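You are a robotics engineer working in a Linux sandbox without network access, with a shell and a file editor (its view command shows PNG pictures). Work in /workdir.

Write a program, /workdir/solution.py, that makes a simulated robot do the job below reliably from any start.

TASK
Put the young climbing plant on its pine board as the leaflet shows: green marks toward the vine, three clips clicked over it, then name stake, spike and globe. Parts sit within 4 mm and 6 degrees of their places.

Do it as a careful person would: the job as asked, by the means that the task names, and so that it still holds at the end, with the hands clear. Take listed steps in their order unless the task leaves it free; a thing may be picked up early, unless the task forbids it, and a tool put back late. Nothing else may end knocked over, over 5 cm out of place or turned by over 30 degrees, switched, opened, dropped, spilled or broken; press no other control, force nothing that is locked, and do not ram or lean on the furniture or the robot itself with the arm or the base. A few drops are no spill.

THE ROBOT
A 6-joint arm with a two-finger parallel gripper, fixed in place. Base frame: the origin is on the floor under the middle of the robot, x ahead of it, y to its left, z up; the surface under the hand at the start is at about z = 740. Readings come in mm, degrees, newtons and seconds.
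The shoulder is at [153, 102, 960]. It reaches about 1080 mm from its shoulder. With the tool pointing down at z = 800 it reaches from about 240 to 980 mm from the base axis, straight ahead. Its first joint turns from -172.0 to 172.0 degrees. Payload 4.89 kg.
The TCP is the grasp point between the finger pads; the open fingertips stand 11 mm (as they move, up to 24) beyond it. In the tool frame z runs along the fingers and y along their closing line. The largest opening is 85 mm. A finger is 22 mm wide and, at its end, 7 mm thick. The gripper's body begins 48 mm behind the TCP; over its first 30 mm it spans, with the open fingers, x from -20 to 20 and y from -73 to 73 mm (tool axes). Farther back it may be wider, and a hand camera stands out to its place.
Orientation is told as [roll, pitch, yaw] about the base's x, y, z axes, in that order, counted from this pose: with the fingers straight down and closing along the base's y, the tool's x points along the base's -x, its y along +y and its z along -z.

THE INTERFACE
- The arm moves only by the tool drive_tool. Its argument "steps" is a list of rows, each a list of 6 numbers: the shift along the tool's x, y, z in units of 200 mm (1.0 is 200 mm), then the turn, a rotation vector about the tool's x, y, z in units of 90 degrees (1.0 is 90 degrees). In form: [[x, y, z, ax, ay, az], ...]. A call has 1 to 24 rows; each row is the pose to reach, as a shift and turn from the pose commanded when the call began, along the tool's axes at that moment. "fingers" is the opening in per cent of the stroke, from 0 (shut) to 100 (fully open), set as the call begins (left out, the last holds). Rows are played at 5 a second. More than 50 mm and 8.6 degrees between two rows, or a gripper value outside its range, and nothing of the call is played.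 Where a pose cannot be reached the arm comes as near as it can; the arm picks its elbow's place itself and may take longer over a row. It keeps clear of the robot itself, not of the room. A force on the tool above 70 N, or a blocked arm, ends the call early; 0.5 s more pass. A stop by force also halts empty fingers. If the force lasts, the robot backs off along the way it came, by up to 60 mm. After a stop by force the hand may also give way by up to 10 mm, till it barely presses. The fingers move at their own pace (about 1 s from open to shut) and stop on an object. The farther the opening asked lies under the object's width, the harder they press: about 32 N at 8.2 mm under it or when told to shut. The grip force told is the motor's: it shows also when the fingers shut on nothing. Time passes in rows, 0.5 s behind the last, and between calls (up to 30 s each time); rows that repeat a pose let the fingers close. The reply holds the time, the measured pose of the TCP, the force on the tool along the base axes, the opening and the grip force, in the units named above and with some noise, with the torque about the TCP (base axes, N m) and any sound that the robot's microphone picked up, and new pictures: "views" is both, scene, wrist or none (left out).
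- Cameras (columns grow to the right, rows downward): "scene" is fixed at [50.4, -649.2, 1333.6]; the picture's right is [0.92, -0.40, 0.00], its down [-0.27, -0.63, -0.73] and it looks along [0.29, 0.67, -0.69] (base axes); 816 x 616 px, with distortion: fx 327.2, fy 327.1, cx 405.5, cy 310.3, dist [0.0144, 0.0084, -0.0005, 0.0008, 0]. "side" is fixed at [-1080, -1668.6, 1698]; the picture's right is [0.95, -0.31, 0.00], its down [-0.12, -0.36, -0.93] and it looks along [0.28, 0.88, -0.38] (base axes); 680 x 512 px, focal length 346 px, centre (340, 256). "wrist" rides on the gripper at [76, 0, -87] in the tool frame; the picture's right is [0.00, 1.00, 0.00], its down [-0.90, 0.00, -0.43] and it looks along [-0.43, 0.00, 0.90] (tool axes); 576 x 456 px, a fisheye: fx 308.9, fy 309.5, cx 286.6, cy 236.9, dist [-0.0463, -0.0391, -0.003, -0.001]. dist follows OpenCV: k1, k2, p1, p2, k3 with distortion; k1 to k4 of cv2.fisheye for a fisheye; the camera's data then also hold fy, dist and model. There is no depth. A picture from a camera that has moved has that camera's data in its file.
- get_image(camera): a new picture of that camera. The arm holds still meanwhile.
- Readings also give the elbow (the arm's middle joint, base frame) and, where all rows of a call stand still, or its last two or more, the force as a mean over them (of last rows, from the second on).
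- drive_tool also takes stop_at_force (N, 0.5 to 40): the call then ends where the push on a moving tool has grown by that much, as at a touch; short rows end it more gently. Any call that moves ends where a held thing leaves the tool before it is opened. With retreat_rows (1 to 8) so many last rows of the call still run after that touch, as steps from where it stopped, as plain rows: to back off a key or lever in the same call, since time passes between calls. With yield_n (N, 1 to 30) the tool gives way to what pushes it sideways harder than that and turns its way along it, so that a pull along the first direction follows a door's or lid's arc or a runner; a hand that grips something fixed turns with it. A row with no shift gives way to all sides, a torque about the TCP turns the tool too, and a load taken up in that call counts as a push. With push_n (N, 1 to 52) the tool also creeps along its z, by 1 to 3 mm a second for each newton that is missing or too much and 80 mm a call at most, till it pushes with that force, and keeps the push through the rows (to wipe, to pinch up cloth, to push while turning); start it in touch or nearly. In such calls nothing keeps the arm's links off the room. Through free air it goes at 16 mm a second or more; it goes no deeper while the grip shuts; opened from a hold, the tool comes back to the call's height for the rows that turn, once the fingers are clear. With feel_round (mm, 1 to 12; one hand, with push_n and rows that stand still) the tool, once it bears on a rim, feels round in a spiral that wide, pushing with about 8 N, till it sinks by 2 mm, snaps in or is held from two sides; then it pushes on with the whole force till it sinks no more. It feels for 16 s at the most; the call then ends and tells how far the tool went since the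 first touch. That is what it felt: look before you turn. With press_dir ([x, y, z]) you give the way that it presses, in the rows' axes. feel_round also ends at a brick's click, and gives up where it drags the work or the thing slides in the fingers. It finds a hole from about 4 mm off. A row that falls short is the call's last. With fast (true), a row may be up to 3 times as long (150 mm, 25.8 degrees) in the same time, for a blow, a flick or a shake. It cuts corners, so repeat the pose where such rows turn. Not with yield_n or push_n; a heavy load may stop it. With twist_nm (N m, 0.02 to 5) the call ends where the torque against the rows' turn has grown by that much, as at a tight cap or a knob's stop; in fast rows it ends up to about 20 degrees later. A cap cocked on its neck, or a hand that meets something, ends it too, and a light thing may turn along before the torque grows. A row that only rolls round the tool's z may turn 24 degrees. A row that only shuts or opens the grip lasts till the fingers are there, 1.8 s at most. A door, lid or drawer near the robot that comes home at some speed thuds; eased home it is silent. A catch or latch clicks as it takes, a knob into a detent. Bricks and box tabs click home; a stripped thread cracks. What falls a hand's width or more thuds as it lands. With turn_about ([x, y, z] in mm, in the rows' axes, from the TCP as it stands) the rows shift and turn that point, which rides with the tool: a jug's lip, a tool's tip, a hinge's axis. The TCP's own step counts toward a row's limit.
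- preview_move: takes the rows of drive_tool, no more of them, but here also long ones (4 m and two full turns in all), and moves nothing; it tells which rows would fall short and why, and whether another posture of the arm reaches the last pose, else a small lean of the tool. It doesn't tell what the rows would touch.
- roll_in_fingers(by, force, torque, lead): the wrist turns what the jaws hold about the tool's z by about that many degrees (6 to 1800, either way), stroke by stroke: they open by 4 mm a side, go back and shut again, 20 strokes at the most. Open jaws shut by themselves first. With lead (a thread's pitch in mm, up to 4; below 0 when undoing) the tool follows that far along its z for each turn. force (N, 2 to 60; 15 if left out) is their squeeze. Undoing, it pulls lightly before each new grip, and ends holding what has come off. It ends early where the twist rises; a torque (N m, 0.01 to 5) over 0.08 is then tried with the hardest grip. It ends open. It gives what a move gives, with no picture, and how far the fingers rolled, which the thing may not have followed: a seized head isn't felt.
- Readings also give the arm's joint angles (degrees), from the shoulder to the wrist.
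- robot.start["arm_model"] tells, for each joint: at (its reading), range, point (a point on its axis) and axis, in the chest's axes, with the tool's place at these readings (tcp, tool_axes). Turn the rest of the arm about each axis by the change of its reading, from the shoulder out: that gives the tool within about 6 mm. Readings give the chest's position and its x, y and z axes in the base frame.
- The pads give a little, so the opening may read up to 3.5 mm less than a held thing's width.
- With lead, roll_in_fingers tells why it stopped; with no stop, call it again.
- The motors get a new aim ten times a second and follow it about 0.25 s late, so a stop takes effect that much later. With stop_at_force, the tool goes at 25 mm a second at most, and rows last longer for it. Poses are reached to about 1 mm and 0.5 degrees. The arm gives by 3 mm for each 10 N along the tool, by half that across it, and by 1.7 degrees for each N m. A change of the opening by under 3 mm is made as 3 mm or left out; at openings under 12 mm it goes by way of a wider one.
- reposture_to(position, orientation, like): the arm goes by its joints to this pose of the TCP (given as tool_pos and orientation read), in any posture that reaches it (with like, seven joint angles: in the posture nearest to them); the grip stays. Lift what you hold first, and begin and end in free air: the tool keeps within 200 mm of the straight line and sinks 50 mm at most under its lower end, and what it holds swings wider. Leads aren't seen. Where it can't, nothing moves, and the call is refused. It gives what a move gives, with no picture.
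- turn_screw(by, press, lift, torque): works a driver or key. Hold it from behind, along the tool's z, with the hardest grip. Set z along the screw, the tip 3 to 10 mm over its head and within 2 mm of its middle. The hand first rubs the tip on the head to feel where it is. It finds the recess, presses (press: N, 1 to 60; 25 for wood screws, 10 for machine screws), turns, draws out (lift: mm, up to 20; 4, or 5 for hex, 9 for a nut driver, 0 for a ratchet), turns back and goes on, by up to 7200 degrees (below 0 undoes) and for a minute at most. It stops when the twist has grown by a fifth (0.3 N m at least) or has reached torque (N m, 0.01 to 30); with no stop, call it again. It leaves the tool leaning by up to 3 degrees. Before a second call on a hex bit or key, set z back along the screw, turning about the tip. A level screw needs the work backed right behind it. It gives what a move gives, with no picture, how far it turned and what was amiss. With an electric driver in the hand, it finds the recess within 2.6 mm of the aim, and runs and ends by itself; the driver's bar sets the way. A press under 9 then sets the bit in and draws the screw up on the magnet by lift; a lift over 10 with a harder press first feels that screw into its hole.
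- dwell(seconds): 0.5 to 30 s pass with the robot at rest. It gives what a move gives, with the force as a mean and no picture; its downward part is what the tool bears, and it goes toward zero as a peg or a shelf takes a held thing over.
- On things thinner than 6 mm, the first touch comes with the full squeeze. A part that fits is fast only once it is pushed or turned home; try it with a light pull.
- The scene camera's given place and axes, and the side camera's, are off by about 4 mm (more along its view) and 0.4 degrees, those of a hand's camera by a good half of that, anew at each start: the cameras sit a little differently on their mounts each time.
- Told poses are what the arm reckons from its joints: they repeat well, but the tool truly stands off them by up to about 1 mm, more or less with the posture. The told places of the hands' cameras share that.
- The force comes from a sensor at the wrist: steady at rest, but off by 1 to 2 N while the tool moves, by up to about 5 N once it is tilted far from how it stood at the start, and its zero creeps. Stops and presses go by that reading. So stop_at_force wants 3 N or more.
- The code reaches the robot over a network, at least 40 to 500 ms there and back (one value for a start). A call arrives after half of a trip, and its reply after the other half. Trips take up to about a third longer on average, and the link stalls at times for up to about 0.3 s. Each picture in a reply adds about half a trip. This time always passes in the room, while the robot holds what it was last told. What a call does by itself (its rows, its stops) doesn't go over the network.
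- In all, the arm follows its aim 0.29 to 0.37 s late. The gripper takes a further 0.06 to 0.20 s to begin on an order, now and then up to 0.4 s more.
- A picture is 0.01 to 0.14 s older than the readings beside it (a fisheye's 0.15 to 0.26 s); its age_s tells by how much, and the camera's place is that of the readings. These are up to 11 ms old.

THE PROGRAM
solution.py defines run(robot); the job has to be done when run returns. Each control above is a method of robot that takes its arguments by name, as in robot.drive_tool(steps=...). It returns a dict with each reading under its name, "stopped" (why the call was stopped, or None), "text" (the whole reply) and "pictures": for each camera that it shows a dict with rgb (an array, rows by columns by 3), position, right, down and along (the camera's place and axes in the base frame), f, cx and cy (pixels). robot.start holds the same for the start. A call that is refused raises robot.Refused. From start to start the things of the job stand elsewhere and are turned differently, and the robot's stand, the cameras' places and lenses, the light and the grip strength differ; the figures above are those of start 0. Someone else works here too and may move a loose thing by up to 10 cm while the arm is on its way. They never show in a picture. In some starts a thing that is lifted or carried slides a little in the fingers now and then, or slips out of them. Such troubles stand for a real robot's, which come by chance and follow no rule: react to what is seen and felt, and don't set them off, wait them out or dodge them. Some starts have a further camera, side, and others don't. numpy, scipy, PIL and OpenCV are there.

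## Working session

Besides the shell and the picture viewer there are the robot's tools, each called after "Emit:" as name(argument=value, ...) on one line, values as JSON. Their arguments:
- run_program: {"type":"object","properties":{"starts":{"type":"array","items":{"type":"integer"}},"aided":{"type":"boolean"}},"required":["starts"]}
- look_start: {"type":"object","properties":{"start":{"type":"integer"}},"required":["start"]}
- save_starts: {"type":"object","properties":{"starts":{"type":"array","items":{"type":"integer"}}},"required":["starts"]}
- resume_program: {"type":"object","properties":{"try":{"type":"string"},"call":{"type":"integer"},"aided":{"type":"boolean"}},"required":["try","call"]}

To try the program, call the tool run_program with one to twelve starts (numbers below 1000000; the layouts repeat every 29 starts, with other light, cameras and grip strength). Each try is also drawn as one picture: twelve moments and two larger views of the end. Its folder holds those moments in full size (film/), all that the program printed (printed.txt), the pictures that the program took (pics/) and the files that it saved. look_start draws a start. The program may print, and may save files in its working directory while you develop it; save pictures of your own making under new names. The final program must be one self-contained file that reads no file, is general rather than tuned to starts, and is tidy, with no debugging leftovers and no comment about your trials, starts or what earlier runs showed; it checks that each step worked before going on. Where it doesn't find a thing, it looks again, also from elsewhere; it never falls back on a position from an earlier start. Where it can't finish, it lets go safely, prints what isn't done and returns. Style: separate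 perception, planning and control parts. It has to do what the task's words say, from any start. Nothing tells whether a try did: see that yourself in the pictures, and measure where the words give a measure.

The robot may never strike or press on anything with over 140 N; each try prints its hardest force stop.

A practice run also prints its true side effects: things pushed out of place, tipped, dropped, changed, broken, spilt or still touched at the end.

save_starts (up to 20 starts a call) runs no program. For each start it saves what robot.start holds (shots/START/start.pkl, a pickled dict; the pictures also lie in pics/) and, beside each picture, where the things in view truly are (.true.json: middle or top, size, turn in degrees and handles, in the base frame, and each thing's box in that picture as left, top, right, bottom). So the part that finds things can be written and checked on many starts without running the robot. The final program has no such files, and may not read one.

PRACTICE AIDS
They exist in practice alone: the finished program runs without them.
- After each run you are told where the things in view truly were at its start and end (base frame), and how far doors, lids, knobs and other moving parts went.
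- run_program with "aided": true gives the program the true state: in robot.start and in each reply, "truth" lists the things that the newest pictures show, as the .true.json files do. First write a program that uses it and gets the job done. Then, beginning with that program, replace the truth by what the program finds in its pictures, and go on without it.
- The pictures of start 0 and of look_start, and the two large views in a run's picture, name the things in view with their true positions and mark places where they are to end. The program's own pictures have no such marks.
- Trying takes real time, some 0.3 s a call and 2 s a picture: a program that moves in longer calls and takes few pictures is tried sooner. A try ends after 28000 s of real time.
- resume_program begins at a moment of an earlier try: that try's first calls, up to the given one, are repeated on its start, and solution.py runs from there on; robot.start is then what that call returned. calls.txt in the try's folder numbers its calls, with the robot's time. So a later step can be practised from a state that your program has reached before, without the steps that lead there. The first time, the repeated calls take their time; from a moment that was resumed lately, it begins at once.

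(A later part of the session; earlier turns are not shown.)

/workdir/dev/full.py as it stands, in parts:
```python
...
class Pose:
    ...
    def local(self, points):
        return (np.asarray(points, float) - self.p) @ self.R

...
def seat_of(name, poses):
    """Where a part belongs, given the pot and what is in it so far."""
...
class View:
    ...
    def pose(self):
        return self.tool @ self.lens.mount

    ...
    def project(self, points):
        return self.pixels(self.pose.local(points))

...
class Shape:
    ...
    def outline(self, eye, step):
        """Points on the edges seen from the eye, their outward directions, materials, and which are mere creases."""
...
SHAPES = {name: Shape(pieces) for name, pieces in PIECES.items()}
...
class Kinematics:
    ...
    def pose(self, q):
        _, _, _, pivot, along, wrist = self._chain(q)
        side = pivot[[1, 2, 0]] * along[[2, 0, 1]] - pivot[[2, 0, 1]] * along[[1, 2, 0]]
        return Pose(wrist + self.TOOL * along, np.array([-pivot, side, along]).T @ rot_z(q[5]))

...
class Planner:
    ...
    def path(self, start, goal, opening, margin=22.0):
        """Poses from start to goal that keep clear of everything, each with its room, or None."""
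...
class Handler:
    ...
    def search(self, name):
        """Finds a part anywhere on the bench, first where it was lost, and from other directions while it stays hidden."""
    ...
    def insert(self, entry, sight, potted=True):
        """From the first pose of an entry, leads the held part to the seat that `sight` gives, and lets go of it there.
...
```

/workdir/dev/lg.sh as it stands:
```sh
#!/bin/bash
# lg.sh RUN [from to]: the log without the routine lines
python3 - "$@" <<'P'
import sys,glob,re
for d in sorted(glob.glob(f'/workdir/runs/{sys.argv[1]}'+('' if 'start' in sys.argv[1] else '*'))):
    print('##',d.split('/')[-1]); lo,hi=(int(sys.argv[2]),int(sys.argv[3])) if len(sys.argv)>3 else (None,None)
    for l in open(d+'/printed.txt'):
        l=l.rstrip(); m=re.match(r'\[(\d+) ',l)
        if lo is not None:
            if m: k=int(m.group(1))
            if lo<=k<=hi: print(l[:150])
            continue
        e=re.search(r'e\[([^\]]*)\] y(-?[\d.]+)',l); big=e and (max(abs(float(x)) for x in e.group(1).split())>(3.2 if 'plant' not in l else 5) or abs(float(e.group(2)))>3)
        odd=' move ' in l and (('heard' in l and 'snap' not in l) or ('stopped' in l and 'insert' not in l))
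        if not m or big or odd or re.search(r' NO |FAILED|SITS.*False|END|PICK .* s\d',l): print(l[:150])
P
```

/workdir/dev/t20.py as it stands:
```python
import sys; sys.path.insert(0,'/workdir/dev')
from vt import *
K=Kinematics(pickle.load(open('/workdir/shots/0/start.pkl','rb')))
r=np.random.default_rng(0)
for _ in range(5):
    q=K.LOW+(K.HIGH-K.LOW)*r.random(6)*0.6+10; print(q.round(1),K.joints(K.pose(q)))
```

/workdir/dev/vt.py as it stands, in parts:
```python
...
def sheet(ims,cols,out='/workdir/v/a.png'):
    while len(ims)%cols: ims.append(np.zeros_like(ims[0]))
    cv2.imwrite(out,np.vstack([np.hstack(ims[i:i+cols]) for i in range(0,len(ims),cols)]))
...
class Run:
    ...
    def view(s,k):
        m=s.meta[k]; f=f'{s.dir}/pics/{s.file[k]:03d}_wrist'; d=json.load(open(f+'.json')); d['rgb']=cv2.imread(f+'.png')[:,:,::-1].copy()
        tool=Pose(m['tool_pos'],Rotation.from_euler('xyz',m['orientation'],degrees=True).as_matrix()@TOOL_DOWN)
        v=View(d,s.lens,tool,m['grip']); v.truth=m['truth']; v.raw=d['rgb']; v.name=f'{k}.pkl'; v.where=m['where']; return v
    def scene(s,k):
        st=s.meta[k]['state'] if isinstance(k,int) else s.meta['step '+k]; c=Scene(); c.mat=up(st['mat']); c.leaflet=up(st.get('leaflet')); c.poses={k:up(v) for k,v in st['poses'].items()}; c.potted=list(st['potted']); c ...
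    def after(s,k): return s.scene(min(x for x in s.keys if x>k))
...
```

```bash
cd /workdir; dev/lg.sh 078_start113 150 272 | cut -c1-170
```

```text
## 078_start113
[152 342s]  move line<squeeze<click F [ 0.2 -0.6 -1.1] w 62.8 g 0.1 p [589.2, -169.1, 930.0]
[153 343s]  move grip<squeeze<click F [-0.9 -2.1  1.1] w 51.2 g 5.2 p [588.9, -169.3, 930.8]
[154 350s]  move grip<squeeze<click F [-0.2 -1.8  2.3] w 51.2 g 14.6 p [588.9, -169.2, 930.7]
[155 357s]  move grip<squeeze<click F [-1.4  0.2  3.1] w 49.6 g 19.7 p [588.9, -168.6, 931.7]  heard: snap
[156 359s]  move grip<squeeze<click F [ 0.4 -1.2 -2. ] w 62.4 g 0.0 p [588.4, -168.3, 932.5]
[157 362s] ===== clip 2 cpu 81
[160 374s] track clip 2 ok 0.97/155 e[-0.6 -0.1 -0.2] y-0.3 t90/90 look_closely<locate
[160 374s] PICK clip 2 0 tilt 0 room 20
[161 378s]  move grip<travel<pick F [0.8 0.1 1.1] w 25.6 g 0.1 p [454.3, -429.4, 839.0]
[163 382s] track clip 3 ok 0.94/185 e[ 0.6  0.4 -0.9] y0.1 t90/90 follow<pick
[163 382s] track clip 2 ok 0.95/144 e[-0.5 -0.4 -0.2] y0.2 t90/90 pick<pick
[167 389s]  move line<pick<pick F [ 0.5  1.1 -0.5] w 25.6 g 0.0 p [417.2, -427.1, 774.7]
[168 391s]  move grip<pick<pick F [ 0.3  1.4 -0.3] w 12.0 g 30.7 p [417.1, -427.1, 774.7]
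[169 393s]  move line<pick<pick F [ 0.5  0.9 -1.4] w 0.0 g 25.0 p [416.8, -426.9, 823.7] stopped in row 5: the held thing left the tool; the commanded
clip 2: it slipped out of the fingers
[170 395s]  move grip<get_clear_of_dropped<recover F [ 0.6  1.  -1.6] w 26.0 g 0.0 p [416.8, -426.9, 823.9]
[184 425s] find clip 2 ok 0.93/171 e[ 0.3 -0.1 -0.4] y0.1 t90/90 refind<search
[186 430s] track clip 2 ok 0.96/156 e[ 0.1  0.1 -0.2] y-0.3 t90/90 look_closely<locate
[186 430s] PICK clip 2 0 tilt 0 room 20
[187 433s]  move grip<travel<pick F [0.5 0.3 0.6] w 26.4 g 0.1 p [456.0, -428.3, 840.3]
[189 438s] track clip 2 ok 0.98/144 e[ 0.2 -0.1 -0.3] y0.1 t90/90 pick<pick
[193 444s]  move line<pick<pick F [ 0.4  1.1 -1. ] w 26.4 g 0.0 p [419.6, -426.6, 775.5]
[194 446s]  move grip<pick<pick F [ 0.4  0.8 -0.7] w 12.0 g 30.6 p [419.5, -426.6, 775.6]
[196 448s] weigh clip 2 0/0 e[ 0.1 -0.2 -0.3] y-0.9 t89/90 d [ 0.   0.  -0.6  0.   0.   0. ] pick<pick
[198 452s] weigh clip 2 0/0 e[ 0.2 -0.1 -0.2] y-0.3 t89/88 d [ 0.   0.  -0.6  0.   0.   0. ] insert<seat
[198 452s] track pot ok 0.84/178 e[0.9 0.7 0.9] y0.3 t0/0 sight_seat<insert
[198 452s] track board ok 0.86/61 e[ 1.5  0.6 -0.3] y0.3 t90/90 sight_seat<insert
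[202 456s] weigh clip 2 0/0 e[-0.1  0.  -0.1] y-0.5 t90/89 d [ 0.   0.  -0.6  0.   0.   0. ] insert<seat
[202 456s] track pot ok 0.87/186 e[0.8 1.1 1. ] y0.2 t0/0 sight_seat<insert
[202 456s] track board ok 0.86/55 e[ 1.1  0.5 -0.3] y0.1 t90/90 sight_seat<insert
[206 462s]  move line<insert<seat F [-0.1  1.4 -0.2] w 12.0 g 30.7 p [579.6, -232.4, 1013.5]
[207 464s]  move line<insert<seat F [ 0.2  0.8 -0.2] w 12.0 g 30.5 p [583.7, -225.3, 1013.6]
[208 465s]  move line<insert<seat F [ 0.3  0.9 -0.1] w 12.0 g 31.4 p [579.9, -222.9, 1013.6]
[209 467s]  move line<insert<seat F [ 0.7  1.2 -0.2] w 12.0 g 30.9 p [575.1, -220.6, 1013.6]
[210 468s]  move line<insert<seat F [ 0.6  1.2 -0.4] w 12.0 g 31.2 p [571.5, -217.1, 1013.3]
[211 470s]  move line<insert<seat F [-0.8 -0.5 -0.1] w 12.0 g 30.9 p [573.5, -215.3, 1013.7]
[212 471s]  move line<insert<seat F [-1.1 -1.   0.7] w 12.0 g 30.8 p [576.8, -209.2, 1014.1]
[213 472s]  move line<insert<seat F [-1.2 -0.9 -0.9] w 12.0 g 31.1 p [577.9, -206.3, 1013.5]
[214 472s] weigh clip 2 0/0 e[ 0.2 -0.1 -0.3] y0.4 t85/85 d [ 0.   0.  -3.6  0.   4.8  0. ] is_home<insert
[214 472s] track pot ok 0.78/201 e[0.9 2.5 0.1] y0.3 t0/1 sight_seat<is_home
[214 472s] track board ok 0.81/50 e[ 0.2 -0.5  0.5] y0.3 t89/88 sight_seat<is_home
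[224 486s] weigh clip 2 0/0 e[ 0.6 -0.   0.4] y-0.4 t85/85 d [ 0.   0.  -3.6  0.   4.8  0. ] insert<seat
[224 486s] track pot ok 0.85/185 e[0.9 1.2 0.7] y0.6 t0/0 sight_seat<insert
[224 486s] track board ok 0.75/52 e[ 0.6  0.9 -0.4] y0.5 t89/89 sight_seat<insert
[228 492s]  move line<insert<seat F [ 0.   1.5 -0.6] w 12.0 g 30.4 p [569.1, -218.2, 1014.2]
[229 494s]  move line<insert<seat F [ 0.3  1.  -0.5] w 12.0 g 30.9 p [574.8, -210.5, 1014.2]
[230 495s]  move line<insert<seat F [ 0.3  1.3 -0.9] w 12.0 g 31.1 p [571.1, -209.2, 1014.3]
[231 497s]  move line<insert<seat F [ 0.3  1.1 -0.6] w 12.0 g 30.9 p [567.0, -204.7, 1014.2]
[232 498s]  move line<insert<seat F [ 0.1  1.3 -0.9] w 12.0 g 31.2 p [563.4, -200.9, 1014.0]
[233 500s]  move line<insert<seat F [ 0.1  1.1 -1. ] w 12.0 g 30.5 p [566.5, -199.1, 1013.8]
[234 501s]  move line<insert<seat F [-0.4  0.9  2.1] w 12.0 g 30.8 p [570.5, -194.2, 1014.1]
[235 502s]  move line<insert<seat F [-1.6 -1.7  2.5] w 12.0 g 30.7 p [571.6, -192.9, 1014.6]
[236 502s] weigh clip 2 0/0 e[0.3 0.5 0.1] y-0.4 t90/89 d [ 0.   0.  -3.6  0.   4.8  0. ] is_home<insert
[236 502s] track pot ok 0.89/189 e[1.1 1.5 0.2] y0.4 t0/0 sight_seat<is_home
[236 502s] track board ok 0.86/58 e[ 0.9  1.  -0.2] y0.5 t89/88 sight_seat<is_home
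[237 505s]  move grip<release<insert F [-0.1  1.1 -0.9] w 26.0 g 0.1 p [570.8, -193.7, 1014.6]
[239 507s] track pot ok 0.86/191 e[1.2 1.3 0.9] y0.4 t0/0 sits<seat
[239 507s] track board ok 0.75/100 e[ 1.2  0.9 -0.3] y0.4 t90/90 sits<seat
[239 507s] track clip 2 ok 0.94/78 e[ 1.4  1.9 -1.1] y0.2 t89/90 sits<seat
[239 507s] SITS clip 2 True [0.9 1.3]
[240 516s]  move travel<click<fit_clip F [ 0.3 -1.1 -2.5] w 64.0 g 0.0 p [656.6, -48.1, 1091.9]
clip 2: the arm was held up
[245 532s] track pot ok 0.83/179 e[0.8 0.8 0.8] y0.4 t0/0 look_closely<locate
[247 536s] track pot ok 0.86/187 e[ 0.8 -0.1  1.2] y0.3 t0/0 look_closely<locate
[248 538s]  move grip<travel<click F [ 0.7  0.9 -0.7] w 64.0 g 0.1 p [512.2, -219.6, 936.6]
clip 2: the arm was held up
[255 572s] track pot ok 0.91/151 e[0.8 0.4 0.8] y0.4 t0/0 look_closely<locate
[257 576s] track pot ok 0.86/186 e[0.9 0.1 1. ] y0.4 t0/0 look_closely<locate
[258 578s]  move grip<travel<click F [ 0.2  0.9 -0.7] w 64.0 g 0.1 p [511.7, -218.7, 936.3]
[259 587s]  move travel<click<fit_clip F [-0.7 -2.1 -2.5] w 64.0 g 0.1 p [577.3, -168.3, 1289.0]
clip 2: the arm was held up
[264 605s] track pot ok 0.89/158 e[0.7 0.4 0.9] y0.3 t0/0 look_closely<locate
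[266 609s] track pot ok 0.87/186 e[ 0.7 -0.1  1.2] y0.3 t0/0 look_closely<locate
[267 611s]  move grip<travel<click F [ 0.5  0.6 -0.9] w 64.0 g 0.1 p [512.0, -219.2, 937.2]
clip 2: the arm was held up
Not done: clip 2, clip 3, stake, spike, globe
[272 633s] END cpu 128
```

```bash
cd /workdir; dev/lg.sh 078_start119 0 260 | cut -c1-170
```

```text
## 078_start119
[0 0s] ===== look cpu 9
[1 4s]  move line<find_bench F [-0.5 -0.1 -0.1] w 85.1 g 0.1 p [560.3, 20.1, 1199.8]
[13 37s] find pot ok 0.96/221 e[-0.8 -2.2  0.5] y0.4 t0/0 find_bench
[13 37s] find board ok 0.97/134 e[-1.1 -2.7 -0.5] y0.0 t-0/0 find_bench
[13 37s] find plant ok 0.89/88 e[-1.5 -2.2 -0.1] y-0.0 t0/0 find_bench
[13 37s] find clip 1 ok 0.84/66 e[-2.7 -2.8 -0.1] y-0.5 t90/90 find_bench
[13 37s] find clip 2 ok 0.79/70 e[-1.7 -1.7 -0. ] y-0.5 t90/90 find_bench
[13 37s] find clip 3 ok 0.78/74 e[-1.2 -1.5 -0.4] y0.6 t90/90 find_bench
[13 37s] find stake ok 1.0/53 e[-1.5 -1.9 -1.1] y-1.1 t1/3 find_bench
[13 37s] find spike ok 0.97/34 e[-0.5 -2.1 -0.3] y0.0 t0/0 find_bench
[13 37s] find globe ok 0.88/57 e[-1.1 -1.5 -0.4] y0.0 t0/0 find_bench
[15 63s] track pot ok 0.96/312 e[-0.2 -0.7  0.3] y0.3 t0/0 look_closely<locate
[17 69s] track pot ok 0.93/300 e[ 0.1 -0.5 -0.2] y0.4 t0/0 look_closely<locate
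[17 69s] mount [ 75.3   0.4 -84. ] [-20.13, -19.94, 88.31] leaflet [ 288. -136.   -9.] mat [ 716.  -104.5  749. ] 43.1
[17 69s] ===== pot cpu 52
[18 75s]  move grip<travel<turn_pot F [ 1.2  1.6 -0.1] w 28.5 g 0.1 p [740.1, -31.4, 942.8]
[20 77s] track pot ok 0.96/246 e[-0.5  0.1  0.3] y0.1 t0/0 turn_pot
[21 81s]  move line<turn_pot F [0.  0.4 0.4] w 28.5 g 0.1 p [695.9, -122.7, 883.9]
[22 83s]  move grip<turn_pot F [-0.1  0.2 -0.2] w 5.3 g 43.3 p [696.0, -122.6, 884.1]
[24 88s]  move grip<turn_pot F [-0.5  0.6 -0.2] w 28.1 g 0.0 p [741.9, -145.4, 884.0]
[27 92s] track pot ok 0.97/312 e[ 0.  -0.9  0.4] y0.5 t0/0 look_closely<locate
[29 97s] track pot ok 0.93/299 e[ 0.3 -0.6 -0.2] y0.5 t0/0 look_closely<locate
[29 97s] ===== clearing cpu 57
[31 104s] track clip 1 ok 0.99/157 e[-1.4 -0.2 -0.3] y0.5 t90/90 look_closely<locate
[31 104s] PICK clip 1 s8 tilt 0 room 11
[32 107s]  move grip<travel<pick F [-0.3 -0.7  0.7] w 45.2 g 0.1 p [863.2, -128.9, 840.8]
[34 112s] track globe ok 1.0/42 e[ 0.1  2.5 -0.3] y0.0 t0/0 follow<pick
[34 112s] track clip 1 ok 0.88/142 e[-0.6  1.5 -1.4] y0.3 t90/90 pick<pick
[38 119s]  move line<pick<pick F [ 2.1 -1.9  0.9] w 45.2 g 0.1 p [854.1, -137.8, 774.0]
[39 121s]  move grip<pick<pick F [ 0.6 -2.6  1.5] w 33.1 g 43.9 p [854.1, -137.9, 774.1]
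[41 122s] weigh clip 1 0.92/134 e[-0.3  0.9  0.4] y0.6 t90/90 d [ 0.8 -0.1  2.1  0.1 -0.2  0.4] pick<pick
[42 130s]  move travel<put_down<set_aside F [0.1 2.  2. ] w 33.1 g 43.3 p [802.8, -313.8, 862.4]
[44 132s] weigh clip 1 0.97/134 e[-1.  -1.3 -0.2] y0.8 t90/90 d [ 0.8 -0.1  2.1  0.1 -0.2  0.4] put_down<set_aside
[48 139s]  move line<put_down<set_aside F [0.5 3.4 3.4] w 33.1 g 44.1 p [772.8, -327.3, 774.4]
[49 141s]  move grip<release<put_down F [0.3 3.6 3.4] w 47.1 g 0.1 p [772.8, -327.3, 774.5]
[51 146s]  move travel<look_at<look_closely F [-0.4 -0.7  0. ] w 85.1 g 0.1 p [840.7, -295.0, 840.5]
[52 146s] track spike ok 0.99/107 e[-0.2 -0.7 -0.2] y0.0 t0/0 follow<look_at
[52 146s] track clip 2 ok 0.93/161 e[-1.3 -0.7 -0.5] y0.8 t90/90 look_closely<locate
[52 146s] PICK clip 2 s0 tilt 0 room 25
[53 150s]  move grip<travel<pick F [-0.4 -0.5  0.1] w 45.2 g 0.1 p [840.7, -294.9, 840.3]
[55 152s] track clip 2 ok 0.85/184 e[-0.7 -0.5 -2.2] y0.7 t90/90 pick<pick
[59 159s]  move line<pick<pick F [0.7 0.1 0.4] w 45.2 g 0.1 p [833.6, -296.2, 775.0]
[60 161s]  move grip<pick<pick F [0.6 0.  0.5] w 33.1 g 43.8 p [833.5, -296.1, 775.1]
[62 164s] weigh clip 2 0.86/203 e[-0.4 -0.5 -1.4] y0.7 t90/90 d [ 0.  0. -0.  0.  0. -0.] pick<pick
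[64 170s] weigh clip 2 0.82/200 e[ 0.1 -0.1 -1.7] y0.1 t90/90 d [ 0. -0. -0.  0. -0.  0.] put_down<set_aside
[68 176s]  move line<put_down<set_aside F [-0.4 -0.1  0.2] w 33.1 g 43.9 p [854.4, -291.6, 776.7]
[69 178s]  move grip<release<put_down F [-0.5  0.2 -0.1] w 47.1 g 0.1 p [854.4, -291.7, 776.7]
[70 180s] ===== board cpu 65
[72 185s] track board ok 0.96/232 e[-1.6 -0.5 -0.9] y-0.0 t0/0 look_closely<locate
[72 185s] PICK board 0 tilt 0 room 44
[73 188s]  move grip<travel<pick F [ 0.6 -0.3  0.6] w 50.5 g 0.0 p [457.9, -23.3, 915.5]
[74 195s]  move travel<pick<pick F [2.3 3.6 0.5] w 50.5 g 0.0 p [490.9, -10.3, 823.9]
[76 196s] track board ok 0.79/174 e[-1.  -0.2 -1.6] y0.1 t0/0 pick<pick
[80 203s]  move line<pick<pick F [1.9 4.8 2. ] w 50.5 g 0.1 p [508.1, -36.8, 776.0]
[81 205s]  move grip<pick<pick F [1.8 5.1 5.3] w 31.2 g 44.9 p [507.6, -37.1, 776.3]
[82 207s]  move line<pick<pick F [ 1.4  4.2 -0.6] w 31.2 g 44.6 p [507.4, -37.3, 835.4]
[83 207s] weigh board 0.9/126 e[ 0.4 -1.6 -1.2] y0.3 t-0/0 d [ 0.5 -0.4 -1.9 -0.3  0.1 -1.6] pick<pick
[83 207s] track spike ok 0.89/45 e[ 3.1 -1.5  0. ] y0.0 t0/0 follow<pick
[84 215s]  move travel<seat F [ 1.2 -2.3 -1.1] w 31.2 g 44.6 p [794.2, -56.5, 1076.9]
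[86 217s] weigh board 0.84/128 e[-0.5  1.1 -0.8] y6.1 t90/91 d [ 0.5 -0.4 -1.9 -0.3  0.1 -1.6] insert<seat
[86 217s] track pot ok 0.99/109 e[ 1.3 -0.6  0.5] y-0.0 t0/0 sight_seat<insert
[89 220s] weigh board 0.88/128 e[-0.2  1.2 -1. ] y6.1 t90/90 d [ 0.5 -0.4 -1.9 -0.3  0.1 -1.6] insert<seat
[89 220s] track pot ok 0.97/143 e[ 0.9 -0.7  0.6] y0.1 t0/0 sight_seat<insert
[93 226s]  move line<insert<seat F [ 1.2 -2.2  1.3] w 31.2 g 44.9 p [755.3, -52.1, 1031.1]
[94 231s]  move line<insert<seat F [ 1.4 -2.3  1.8] w 30.4 g 44.8 p [754.9, -52.1, 960.4] stopped in row 20: the force on the tool changed by as much 
[95 233s]  move grip<release<insert F [ 1.2 -2.2  1.3] w 51.3 g 0.0 p [754.9, -52.1, 960.4]
[97 235s] track pot ok 0.9/259 e[ 0.8 -0.1  0.1] y0.5 t0/0 sits<seat
[97 235s] track board ok 0.88/123 e[ 0.1 -0.4 -1.1] y1.3 t90/90 sits<seat
[97 235s] SITS board True [0.8 0.2]
[97 235s] ===== plant cpu 70
[99 239s] track plant ok 0.86/125 e[-0.2 -1.1 -0.1] y0.8 t0/0 look_closely<locate
[99 239s] PICK plant 0 tilt 0 room 34
[100 242s]  move grip<travel<pick F [ 0.8 -2.1 -0.3] w 24.3 g 0.1 p [560.9, 23.8, 930.9]
[102 245s] track plant ok 0.75/101 e[-0.5 -1.2 -0.4] y-0.2 t0/0 pick<pick
[106 251s]  move line<pick<pick F [ 1.4 -1.7  0.7] w 24.3 g 0.1 p [575.4, 106.6, 828.5]
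[107 254s]  move grip<pick<pick F [ 1.4 -1.3  0.4] w 6.1 g 43.2 p [575.3, 106.5, 828.5]
[109 256s] weigh plant 0.77/87 e[-1.8 -1.5  0.7] y0.3 t1/0 d [ 0.9 -0.1  0.6  0.1 -1.   0.2] pick<pick
[111 265s] weigh plant 0.76/87 e[ 0.4 -1.9 -0.4] y0.6 t0/1 d [ 0.9 -0.1  0.6  0.1 -1.   0.2] insert<seat
[111 265s] track pot ok 0.94/119 e[1.2 0.1 0.4] y0.5 t0/0 sight_seat<insert
[115 269s] weigh plant 0.76/88 e[ 0.1 -2.6  0.5] y0.2 t0/1 d [ 0.9 -0.1  0.6  0.1 -1.   0.2] insert<seat
[115 269s] track pot ok 0.93/196 e[0.7 0.1 0.2] y0.5 t0/0 sight_seat<insert
[119 277s]  move line<insert<seat F [ 0.6 -2.9  0.1] w 6.1 g 43.6 p [750.2, -79.0, 904.6]
[120 279s]  move line<insert<seat F [ 0.7 -3.3  1.1] w 6.1 g 42.8 p [750.1, -78.5, 890.8] stopped in row 6: the force on the tool changed by as much a
[121 281s]  move grip<release<insert F [ 0.4 -3.4  1.1] w 20.1 g 0.1 p [750.0, -78.5, 890.8]
[123 283s] track pot ok 0.92/193 e[0.9 0.1 0.1] y0.6 t0/0 sits<seat
[123 283s] track plant ok 0.68/93 e[ 1.9 -1.2  0.9] y2.6 t1/0 sits<seat
[123 283s] SITS plant True [3.1 2.1]
[123 283s] ===== clip 1 cpu 76
[126 292s] track spike ok 0.99/149 e[-0.6 -1.1  0. ] y0.0 t0/0 follow<look_at
[126 292s] track clip 1 ok 0.91/155 e[-0.5  0.2 -0.4] y-0.6 t90/90 look_closely<locate
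[126 292s] PICK clip 1 0 tilt 0 room 20
[127 295s]  move grip<travel<pick F [-0.3 -0.6  2. ] w 26.2 g 0.0 p [769.8, -339.2, 840.3]
[128 299s]  move travel<pick<pick F [ 2.2 -2.1 -0.3] w 26.2 g 0.1 p [701.4, -377.5, 818.9]
[129 299s] track clip 1 ok 0.9/148 e[-0.1 -0.1 -0.7] y-0.1 t90/90 pick<pick
[133 305s]  move line<pick<pick F [ 1.7 -1.6 -0.3] w 26.2 g 0.1 p [738.2, -352.5, 774.7]
[134 308s]  move grip<pick<pick F [ 1.4 -1.6  0.1] w 12.2 g 44.9 p [738.1, -352.6, 774.8]
[136 310s] weigh clip 1 0/0 e[ 0.3 -0.1 -0.4] y-0.4 t90/90 d [ 0.   0.  -0.2  0.   0.   0. ] pick<pick
[138 313s] weigh clip 1 0/0 e[ 0.  -0.4 -0.9] y0.3 t90/90 d [ 0.   0.  -0.2  0.   0.   0. ] insert<seat
[138 313s] track pot ok 0.89/172 e[1.  0.3 0. ] y0.6 t0/0 sight_seat<insert
[138 313s] track board ok 0.9/34 e[ 0.2  1.1 -0.9] y0.6 t90/90 sight_seat<insert
[142 318s] weigh clip 1 0/0 e[ 0.5 -0.4 -0.4] y-0.3 t89/90 d [ 0.   0.  -0.4  0.   0.3  0. ] insert<seat
[142 318s] track pot ok 0.89/192 e[0.9 0.2 0.3] y0.6 t0/0 sight_seat<insert
[142 318s] track board ok 0.89/32 e[ 0.1  1.6 -0.7] y0.6 t90/90 sight_seat<insert
[146 324s]  move line<insert<seat F [ 0.3 -2.7  0.8] w 12.2 g 44.7 p [760.2, -106.5, 942.8]
[147 326s]  move line<insert<seat F [ 0.5 -3.3  1.3] w 12.2 g 44.5 p [761.6, -97.9, 943.3]
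[148 327s]  move line<insert<seat F [ 1.7 -2.   1.2] w 12.2 g 44.8 p [757.7, -97.5, 943.2]
[149 328s]  move line<insert<seat F [ 2.1 -2.9  0.7] w 12.2 g 45.2 p [751.8, -95.3, 943.3]
[150 330s]  move line<insert<seat F [ 1.4 -2.5  0.5] w 12.2 g 44.7 p [746.9, -94.0, 943.2]
[151 331s]  move line<insert<seat F [ 1.6 -2.8  0.8] w 12.2 g 45.0 p [748.5, -92.6, 943.4] stopped in row 2: the force on the tool changed by as much 
[152 331s] weigh clip 1 0/0 e[ 0.6  0.1 -1.2] y-0.4 t87/89 d [ 0.   0.  -2.4  0.   3.6  0. ] is_home<insert
[152 331s] track pot ok 0.87/195 e[0.9 0.2 0.4] y0.6 t0/0 sight_seat<is_home
[152 331s] track board ok 0.89/28 e[ 0.2  0.2 -0.4] y0.7 t90/89 sight_seat<is_home
[159 340s] weigh clip 1 0/0 e[-0.2  0.4 -1.7] y-0.5 t85/89 d [ 0.   0.  -3.5  0.   5.4  0. ] insert<seat
[159 340s] track pot ok 0.89/192 e[0.7 0.3 0.3] y0.6 t0/0 sight_seat<insert
[159 340s] track board ok 0.92/32 e[ 0.4  1.8 -0.6] y0.7 t90/90 sight_seat<insert
[163 347s]  move line<insert<seat F [ 0.7 -1.9  0.8] w 12.2 g 44.9 p [761.5, -106.8, 943.4]
[164 348s]  move line<insert<seat F [ 2.1 -3.3  1. ] w 12.2 g 44.5 p [762.1, -99.2, 943.1]
[165 350s]  move line<insert<seat F [ 1.6 -3.2  0.8] w 12.2 g 44.4 p [758.3, -98.3, 943.4]
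[166 352s]  move line<insert<seat F [ 1.9 -2.   1.2] w 12.2 g 44.6 p [752.5, -97.3, 943.5]
[167 353s]  move line<insert<seat F [ 1.9 -3.1  0.9] w 12.2 g 45.4 p [747.2, -95.3, 943.2]
[168 354s]  move line<insert<seat F [ 1.3 -2.6  0.2] w 12.2 g 45.1 p [749.6, -91.4, 943.0]
[169 356s]  move line<insert<seat F [ 1.2 -3.3  1.8] w 12.2 g 44.5 p [750.3, -84.9, 944.1] stopped in row 3: the force on the tool changed by as much 
[170 356s] weigh clip 1 0/0 e[ 0.4  4.1 -3.7] y-0.3 t84/94 d [ 0.   0.  -7.4  0.  11.7  0. ] is_home<insert
[170 356s] track pot ok 0.87/200 e[0.5 0.5 0.7] y0.6 t0/0 sight_seat<is_home
[170 356s] track board ok 0.83/34 e[ 0.6  1.9 -0.2] y0.6 t90/90 sight_seat<is_home
[178 367s] weigh clip 1 0/0 e[ 0.3  4.4 -3.5] y-0.1 t84/93 d [ 0.   0.  -6.9  0.  10.8  0. ] insert<seat
[178 367s] track pot ok 0.9/190 e[0.8 0.5 0.2] y0.6 t0/0 sight_seat<insert
[178 367s] track board ok 0.88/30 e[-0.4  1.4 -0.8] y0.6 t90/90 sight_seat<insert
[182 374s]  move line<insert<seat F [ 0.3 -2.8  1. ] w 12.2 g 45.2 p [760.5, -112.3, 943.0]
[183 375s]  move line<insert<seat F [ 1.5 -3.4  1.3] w 12.2 g 44.3 p [761.9, -103.4, 942.8]
[184 376s]  move line<insert<seat F [ 1.7 -3.3  1.6] w 12.2 g 44.4 p [757.0, -103.0, 942.6]
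[185 378s]  move line<insert<seat F [ 1.4 -3.1  0.6] w 12.2 g 44.9 p [752.1, -101.4, 943.2]
[186 380s]  move line<insert<seat F [ 2.  -3.1  0.8] w 12.2 g 44.4 p [746.7, -100.3, 943.6]
[187 381s]  move line<insert<seat F [ 1.1 -3.6 -0.1] w 12.2 g 44.9 p [748.1, -97.1, 943.4]
[188 383s]  move line<insert<seat F [ 1.8 -6.2  0.6] w 12.2 g 44.3 p [748.9, -91.7, 943.9]
[189 384s]  move line<insert<seat F [ 0.9 -5.9  1.6] w 12.2 g 44.7 p [749.8, -87.5, 943.0]
[190 384s] weigh clip 1 0/0 e[ 1.3  4.6 -3.5] y-0.3 t89/99 d [ 0.   0.  -7.4  0.  11.7  0. ] is_home<insert
[190 384s] track pot ok 0.95/154 e[ 0.6  1.  -0.6] y0.0 t2/2 sight_seat<is_home
[190 384s] track board ok 0.89/36 e[ 0.2  2.  -0.7] y0.0 t87/87 sight_seat<is_home
[200 398s] weigh clip 1 0/0 e[ 0.5  4.4 -3.6] y-0.4 t89/99 d [ 0.   0.  -7.6  0.  12.   0. ] insert<seat
[200 398s] track pot ok 0.91/139 e[0.7 0.7 0.2] y0.1 t0/0 sight_seat<insert
[200 398s] track board ok 0.83/41 e[ 0.5  1.2 -0.5] y0.1 t89/89 sight_seat<insert
[204 405s]  move line<insert<seat F [ 1.  -2.6  1.8] w 12.2 g 45.1 p [760.8, -104.0, 944.2]
[205 406s]  move line<insert<seat F [ 1.8 -3.5  1.4] w 12.2 g 45.0 p [762.4, -95.0, 944.4]
[206 408s]  move line<insert<seat F [ 1.6 -3.5  1.6] w 12.2 g 45.0 p [758.0, -94.9, 944.2]
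[207 409s]  move line<insert<seat F [ 2.7 -2.9  0.5] w 12.2 g 45.5 p [752.0, -93.0, 944.2]
[208 411s]  move line<insert<seat F [ 3.3 -3.2  0.9] w 12.2 g 44.7 p [746.2, -91.9, 943.9]
[209 412s]  move line<insert<seat F [ 1.2 -4.4  0.6] w 12.2 g 44.9 p [748.7, -88.8, 943.8]
[210 414s]  move line<insert<seat F [ 1.1 -5.3  0.5] w 12.2 g 45.1 p [748.7, -82.5, 944.3]
[211 415s]  move line<insert<seat F [ 0.7 -6.2  0.6] w 12.2 g 44.4 p [749.2, -79.9, 944.8]
[212 415s] weigh clip 1 0/0 e[ 0.4  4.5 -3.6] y-0.0 t90/100 d [ 0.   0.  -7.6  0.  12.   0. ] is_home<insert
[212 415s] track pot ok 0.71/172 e[ 1.1  4.  -0.8] y0.4 t0/1 sight_seat<is_home
[212 415s] track board ok 0.89/36 e[ 0.5 -0.3 -0.4] y0.4 t89/88 sight_seat<is_home
[222 429s] weigh clip 1 0/0 e[ 1.   5.1 -3. ] y0.1 t90/100 d [ 0.   0.  -7.6  0.  12.   0. ] insert<seat
[222 429s] track pot ok 0.9/171 e[ 1.1  2.4 -0.2] y0.3 t0/0 sight_seat<insert
[222 429s] track board ok 0.79/39 e[ 0.8  0.7 -1. ] y0.2 t89/89 sight_seat<insert
[226 435s]  move line<insert<seat F [ 1.5 -3.2  1.4] w 12.2 g 44.8 p [764.1, -95.0, 943.3]
[227 437s]  move line<insert<seat F [ 1.6 -2.7  0.9] w 12.2 g 45.1 p [765.4, -86.1, 943.6]
[228 438s]  move line<insert<seat F [ 2.6 -3.   1.4] w 12.2 g 45.5 p [761.6, -85.4, 943.3]
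[229 440s]  move line<insert<seat F [ 1.7 -3.   0.9] w 12.2 g 44.9 p [755.8, -84.7, 943.6]
[230 442s]  move line<insert<seat F [ 2.6 -3.2  0.9] w 12.2 g 45.2 p [749.9, -82.8, 943.1]
[231 443s]  move line<insert<seat F [ 1.4 -6.6 -0.7] w 12.2 g 44.6 p [751.5, -81.1, 943.0]
[232 445s]  move line<insert<seat F [ 1.6 -6.2  0.4] w 12.2 g 45.4 p [752.5, -74.8, 943.5]
[233 446s]  move line<insert<seat F [ 0.7 -6.   0.6] w 12.2 g 44.8 p [753.0, -70.6, 943.7]
[234 446s] weigh clip 1 0/0 e[ 0.8  4.8 -3.7] y-0.5 t89/100 d [ 0.   0.  -7.6  0.  12.   0. ] is_home<insert
[234 446s] track pot ok 0.84/178 e[ 0.5  1.1 -0.5] y0.8 t0/0 sight_seat<is_home
[234 446s] track board ok 0.87/35 e[ 0.6  2.1 -0.2] y0.7 t89/89 sight_seat<is_home
[236 449s]  move line<insert<seat F [ 1.2 -2.5  0.3] w 12.2 g 44.5 p [753.1, -73.6, 943.7]
[244 460s] weigh clip 1 0/0 e[ 0.7  4.1 -3.4] y-0.5 t89/100 d [ 0.   0.  -7.6  0.  12.   0. ] insert<seat
[244 460s] track pot ok 0.87/174 e[0.6 1.1 0.5] y0.8 t0/0 sight_seat<insert
[244 460s] track board ok 0.82/40 e[ 0.5  0.9 -0.4] y0.9 t89/89 sight_seat<insert
[248 466s]  move line<insert<seat F [ 1.8 -3.3  1.2] w 12.2 g 44.6 p [765.4, -81.1, 944.8]
[249 468s]  move line<insert<seat F [ 1.4 -3.4  1.4] w 12.2 g 45.0 p [766.4, -72.8, 944.6]
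[250 469s]  move line<insert<seat F [ 1.5 -3.3  1.7] w 12.2 g 45.0 p [762.3, -72.9, 945.1]
[251 471s]  move line<insert<seat F [ 2.1 -2.3  0.9] w 12.2 g 44.9 p [756.6, -71.3, 944.7]
[252 473s]  move line<insert<seat F [ 1.1 -4.8  0.7] w 12.2 g 44.9 p [750.5, -70.6, 944.5]
[253 474s]  move line<insert<seat F [ 0.8 -5.7  1.6] w 12.2 g 44.9 p [752.7, -67.4, 944.8]
[254 476s]  move line<insert<seat F [ 0.3 -5.9  0.5] w 12.2 g 45.1 p [753.2, -61.4, 944.3]
[255 477s]  move line<insert<seat F [ 0.6 -6.   1. ] w 12.2 g 44.6 p [754.3, -57.7, 945.0]
[256 477s] weigh clip 1 0/0 e[ 1.2  4.5 -3.7] y-0.2 t89/99 d [ 0.   0.  -7.6  0.  12.   0. ] is_home<insert
[256 477s] track pot ok 0.67/187 e[ 1.2  3.7 -0.7] y0.3 t0/1 sight_seat<is_home
[256 477s] track board ok 0.85/35 e[ 0.4 -0.5 -0.5] y0.3 t89/88 sight_seat<is_home
```

```bash
cd /workdir; cat > v/t40.py <<'EOF'
import glob,re,sys
for d in sorted(sum((glob.glob(f'/workdir/runs/{r}_*') for r in sys.argv[1:]),[])):
    out=[];cur=None
    for l in open(d+'/printed.txt'):
        m=re.search(r'===== (clip \d|\w+)',l)
        if m: cur=m.group(1); out.append([cur,[],0])
        if 'is_home<insert' in l and 'weigh' in l:
            m=re.search(r'\[(\d+) .* e\[([^\]]*)\] y(\S+) t(\d+)/(\d+) d \[([^\]]*)\]',l)
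            out[-1][1].append(f"@{m.group(1)} t{m.group(4)}/{m.group(5)} dr{float(m.group(6).split()[4]):.0f}")
        if 'stopped in row' in l and 'insert' in l and cur.startswith('clip'): out[-1][1].append('stop')
    print(d.split('/')[-1],' | '.join(' '.join(o[1][:7]) for o in out if o[0].startswith('clip')))
EOF
python3 v/t40.py 053 063 078
```

```text
053_start13 @133 t90/91 dr0 | @179 t89/90 dr0 @201 t89/90 dr0 | @269 t89/90 dr0
053_start14 @161 t90/90 dr0 | @206 t89/90 dr0 | @253 t90/90 dr0
053_start15 stop @135 t90/88 dr2 @155 t90/88 dr3 | stop @208 t89/87 dr2 | @277 t90/87 dr2 @299 t90/88 dr2 @321 t90/88 dr2 @343 t89/88 dr2
053_start16 @150 t90/90 dr1 | @197 t89/90 dr0 | @243 t89/90 dr1
053_start17 @136 t89/90 dr0 | @179 t89/91 dr0 | @232 t89/91 dr0
053_start18 @172 t90/90 dr0 | @218 t89/89 dr0 | @264 t90/91 dr1
053_start19 @153 t90/90 dr0 | @198 t89/89 dr0 | @269 t90/91 dr0
053_start20 @136 t89/90 dr1 | @182 t89/90 dr1 | @247 t90/90 dr2
063_start100 @162 t90/90 dr0 | @209 t90/90 dr0 | @254 t90/90 dr0
063_start101 @159 t89/90 dr1 | @205 t88/90 dr2 | @271 t90/91 dr1
063_start102 @135 t89/90 dr0 | @188 t89/89 dr0 | @256 t89/90 dr5
063_start103 @149 t89/91 dr0 | @195 t90/90 dr1 | @241 t90/90 dr0
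063_start104 @161 t90/90 dr0 | @253 t89/89 dr1 | @314 t90/91 dr0
063_start105 @152 t89/91 dr1 | @198 t90/91 dr1 | @263 t89/91 dr1
063_start106 @154 t90/90 dr0 | @199 t89/91 dr0 | @269 t90/90 dr0
063_start107 @138 t90/91 dr2 | @183 t90/90 dr0 | @248 t90/90 dr1
063_start108 @154 t90/90 dr0 | @202 t89/91 dr0 | @266 t90/90 dr0
063_start109 stop @182 t85/90 dr5 | @248 t90/91 dr1 | @315 t90/90 dr0
063_start110 @112 t90/90 dr0 | @159 t90/90 dr0 | @204 t90/90 dr0
063_start111 @134 t89/88 dr0 | stop @180 t89/89 dr2 | stop @247 t89/90 dr0
078_start112 @152 t89/90 dr0 | @198 t89/89 dr0 | @265 t89/91 dr0
078_start113 @142 t89/90 dr0 | @214 t85/85 dr5 @236 t90/89 dr5
078_start114 @138 t90/89 dr0 | @184 t89/90 dr0 | @229 t90/90 dr0
078_start115 @151 t89/90 dr2 | @198 t90/91 dr1 | @271 t90/91 dr0
078_start116 @130 t90/90 dr0 | @176 t89/91 dr0 | @247 t90/90 dr0
078_start117 @111 t89/90 dr0 | @156 t90/91 dr0 | stop @224 t90/91 dr0
078_start118 @165 t89/91 dr5 | stop @230 t90/91 dr0 | @298 t90/90 dr0
078_start119 stop @152 t87/89 dr4 stop @170 t84/94 dr12 @190 t89/99 dr12 @212 t90/100 dr12 @234 t89/100 dr12
078_start120 @133 t90/91 dr1 | @201 t90/91 dr1 | @268 t90/90 dr0
078_start121 @112 t89/90 dr0 | @158 t89/90 dr1 | @239 t90/87 dr6
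078_start122 @152 t89/89 dr0 | @201 t90/90 dr0 | @246 t90/91 dr4
078_start123 @160 t90/89 dr0 | @205 t89/90 dr1 | @271 t90/90 dr0
```

```bash
cd /workdir; cat dev/vt.py; cat v/t20.py
```

```text
import sys,glob,json,time; sys.path.insert(0,'/workdir/dev')
from lib import *
np.set_printoptions(precision=2,suppress=True,linewidth=170)
def loadv(f,lens):
    d=pickle.load(open(f,'rb'))
    tool=Pose(d['tool_pos'],Rotation.from_euler('xyz',d['orientation'],degrees=True).as_matrix()@TOOL_DOWN)
    v=View(d,lens,tool,d['grip']); v.truth=d.get('truth'); v.raw=d['rgb']; v.name=f.split('/')[-1]; return v
def start_truth(n): return true_poses(json.load(open(f'/workdir/shots/{n}/pics/000_scene.true.json'))['things'])
def setcast(lens,views,M):
    P=M(box_points((-140,-400,0),(140,400,0.01),20))[None]; t=[]
    for v in views:
        px=v.project(P); ok=v.read(v.open_area,px)>0.9; t.append(np.log(v.read(v.rgb,px)[ok]+14))
    t=np.vstack(t); lens.cast=np.median(t-t.mean(1,keepdims=True),axis=0)
def draw(v,shape,pose,screens=(),size=300,pad=15):
    m=Matches(v,shape,pose,list(screens),2)
    if not m.count: return np.zeros((size,size,3),np.uint8)
    lo,hi=m.pixels.min(0),m.pixels.max(0); c=(lo+hi)/2; s=size/(max(hi-lo)+2*pad)
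    A=np.array([[s,0,size/2-s*c[0]],[0,s,size/2-s*c[1]]]); im=cv2.warpAffine(np.ascontiguousarray(v.raw[:,:,::-1]),A,(size,size),flags=cv2.INTER_CUBIC)
    ok=((np.abs(m.offsets)<1.2)*m.merits).max(1)>0.15
    for p,o,cr in zip(m.pixels,ok,m.creases): cv2.circle(im,tuple(np.round((p@A[:,:2].T+A[:,2])*16).astype(int)),16,((0,255,255) if cr else (255,255,0)) if o else (0,0,255),-1,cv2.LINE_AA,4)
    cv2.putText(im,f'{v.name[:-4]} {m.share():.2f}',(2,12),0,0.42,(255,0,255),1); return im
def sheet(ims,cols,out='/workdir/v/a.png'):
    while len(ims)%cols: ims.append(np.zeros_like(ims[0]))
    cv2.imwrite(out,np.vstack([np.hstack(ims[i:i+cols]) for i in range(0,len(ims),cols)]))
def delta(A,B): D=A.inverse()@B; return np.r_[D.p,vec_of(D.R)]
def resid(views,shape,pose,screens=()):
    R={}
    for v in views:
        m=Matches(v,shape,pose,list(screens),3)
        if not m.count: continue
        g,t=m.pull(np.zeros(m.count),1.0); sc=np.linalg.norm(pose(m.points)-v.pose.p,axis=1)/309
        for k in set(m.materials):
            r=(m.materials==k)&(t>0.5)&~m.creases; R.setdefault(k,[]).extend((g*sc)[r])
    return {str(k):(round(float(np.median(v)),2),round(float(np.std(v)),2)) for k,v in R.items() if len(v)}
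def run_lens(n):
    x,c=pickle.load(open('/workdir/dev/mounts.pkl','rb'))[n]; l=Lens(); l.mount=Pose(x[:3],rot_vec(x[3:])); l.cast=c; return l
def why(pl,pose,opening,ignore=()):
    q=pl.kin.joints(pose)
    if q is None:
        k=copy.copy(pl.kin); k.LOW=np.full(6,-999); k.HIGH=np.full(6,999); q=k.joints(pose); return f'kin {None if q is None else q.round(0)}'
    o=copy.copy(pl); out={}
    o.things={'x':Blob([(9e3,0,0)],1)}; out['base']=o.room(pose,opening,ignore); o.mat=None; o.floor=749.01; out['self']=o.room(pose,opening,ignore); o.mat=pl.mat; o.floor=pl.floor
    for n,t in pl.things.items():
        o.things={n:t}; r=o.room(pose,opening,ignore)
        if r<out['base']-1e-6: out[n]=r
    return ' '.join(f'{k}:{v:.0f}' for k,v in out.items() if v<15)
def up(x): return None if x is None else Pose(*x)
class Run:
    def __init__(s,name):
        s.dir=sorted(glob.glob(f'/workdir/runs/{name}*'))[0]; s.meta=pickle.load(open(s.dir+'/meta.pkl','rb')); s.n=int(s.dir.split('start')[-1]); s.keys=[k for k in s.meta if isinstance(k,int)]
        st=s.meta[s.keys[-1]]['state']; s.lens=Lens(up(st['mount'])); s.lens.cast=st['cast']; s.first=s.keys[0]
        have=sorted(int(f.split('/')[-1].split('_')[0]) for f in glob.glob(s.dir+'/pics/*_wrist.png')); s.file=dict(zip(s.keys,have[-len(s.keys):]))
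    def view(s,k):
        m=s.meta[k]; f=f'{s.dir}/pics/{s.file[k]:03d}_wrist'; d=json.load(open(f+'.json')); d['rgb']=cv2.imread(f+'.png')[:,:,::-1].copy()
        tool=Pose(m['tool_pos'],Rotation.from_euler('xyz',m['orientation'],degrees=True).as_matrix()@TOOL_DOWN)
        v=View(d,s.lens,tool,m['grip']); v.truth=m['truth']; v.raw=d['rgb']; v.name=f'{k}.pkl'; v.where=m['where']; return v
    def scene(s,k):
        st=s.meta[k]['state'] if isinstance(k,int) else s.meta['step '+k]; c=Scene(); c.mat=up(st['mat']); c.leaflet=up(st.get('leaflet')); c.poses={k:up(v) for k,v in st['poses'].items()}; c.potted=list(st['potted']); c.held=st['held']; c.hold=up(st['hold']); return c
    def after(s,k): return s.scene(min(x for x in s.keys if x>k))
KEY={'pot':('nursery',(0,0,62.5)),'board':('pine',(0,0,200)),'plant':('climbing',(8,0,169)),'stake':('name',(0,0,44)),'spike':('spike',(0,0,39)),'globe':('globe',(0,0,48)),'clip':('clip',(0,0,0))}
def terr(name,pose,truth):
    k,c=KEY[kind_of(name)]; c=pose(c); T=[t for t in truth or [] if k in t['name']]
    if not T: return None
    t=min(T,key=lambda t:np.linalg.norm(c-t['centre'])); return c-t['centre']
def overlay(v,things,scale=1.5):
    im=cv2.resize(np.ascontiguousarray(v.raw[:,:,::-1]),None,fx=scale,fy=scale,interpolation=cv2.INTER_CUBIC)
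    for i,(shape,pose) in enumerate(things):
        m=Matches(v,shape,pose,[t for j,t in enumerate(things) if j!=i],2)
        if not m.count: continue
        ok=((np.abs(m.offsets)<1.2)*m.merits).max(1)>0.15
        for p,o in zip(m.pixels,ok): cv2.circle(im,tuple(np.round(((p+.5)*scale-.5)*16).astype(int)),18,(255,255,0) if o else (0,0,255),-1,cv2.LINE_AA,4)
    cv2.putText(im,v.name[:-4],(2,14),0,0.5,(255,0,255),1); return im
import sys; sys.path.insert(0,'/workdir/dev')
from vt import *
r=Run(sys.argv[1]); name=sys.argv[2]; ims=[]
for k in map(int,sys.argv[3:]):
    v=r.view(k); s=r.after(k)
    im=overlay(v,[(SHAPES[kind_of(name)],s.poses[name])] if name in s.poses else [],1.0)
    for t in v.truth or []:
        if KEY[kind_of(name)][0] in t['name']: cv2.circle(im,tuple(v.project(np.array([t['centre']],float))[0].astype(int).tolist()),14,(0,255,255),1)
    ims.append(im)
sheet(ims,min(3,len(ims)))
```

```bash
cd /workdir; cat > v/t41.py <<'EOF'
# crop round the held clip: t41.py RUN CALLS...
import sys; sys.path.insert(0,'/workdir/dev')
from vt import *
r=Run(sys.argv[1]); ims=[]
for k in map(int,sys.argv[2:]):
    v=r.view(k); s=r.after(k); s0=r.scene(k)
    hold=s.hold if s.held else s0.hold
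    P=v.tool@hold; c=v.project(P((3,0,0))[None])[0]; S=3.2; size=480
    A=np.array([[S,0,size/2-S*c[0]],[0,S,size/2-S*c[1]]]); im=cv2.warpAffine(np.ascontiguousarray(v.raw[:,:,::-1]),A,(size,size),flags=cv2.INTER_CUBIC)
    for sh,po,col in ((SHAPES['clip'],P,(0,0,255)),(SHAPES['board'],s.poses['board'],(255,0,0))):
        pts,*_=sh.outline(po.local(v.pose.p),2.0)
        for p in v.project(po(pts)): cv2.circle(im,tuple(np.round((p@A[:,:2].T+A[:,2])*16).astype(int)),14,col,-1,cv2.LINE_AA,4)
    cv2.putText(im,str(k),(2,14),0,0.5,(255,0,255),1); ims.append(im)
    t=min([t for t in v.truth if 'clip' in t['name']],key=lambda t:np.linalg.norm(P.p-t['centre']))
    print(k,'true in tool',v.tool.local(t['centre']),'tilt',t['tilt'],'est',hold.p,'seat-local est',seat_of(s0.held,s.poses).local(P.p),'true',seat_of(s0.held,s.poses).local(t['centre']))
sheet(ims,min(3,len(ims)))
EOF
python3 v/t41.py 078_start119 142 152 159 170 178 190
```

```text
142 true in tool [-7.81  0.51 34.97] tilt 90 est [-7.25  0.   35.04] seat-local est [-28.1   -0.36   0.12] true [-27.76   0.15   0.56]
152 true in tool [-6.52  0.57 35.52] tilt 89 est [-5.81  0.   36.48] seat-local est [-10.05   0.56  -1.94] true [-10.24   1.15  -0.78]
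159 true in tool [-5.97 -0.24 35.74] tilt 89 est [-5.03  0.   37.26] seat-local est [-28.62   1.25  -3.3 ] true [-29.04   1.02  -1.56]
170 true in tool [-2.54 -0.16 34.49] tilt 94 est [-2.28  0.   40.01] seat-local est [ 0.9   0.4  -3.54] true [-3.18  0.25  0.19]
178 true in tool [-2.55 -0.25 33.99] tilt 93 est [-2.68  0.   39.62] seat-local est [-26.23  -0.55  -3.73] true [-30.63  -0.83  -0.23]
190 true in tool [-2.56  0.67 34.1 ] tilt 99 est [-2.28  0.   40.01] seat-local est [-9.23  0.09 -3.17] true [-14.17   0.79   0.09]
```

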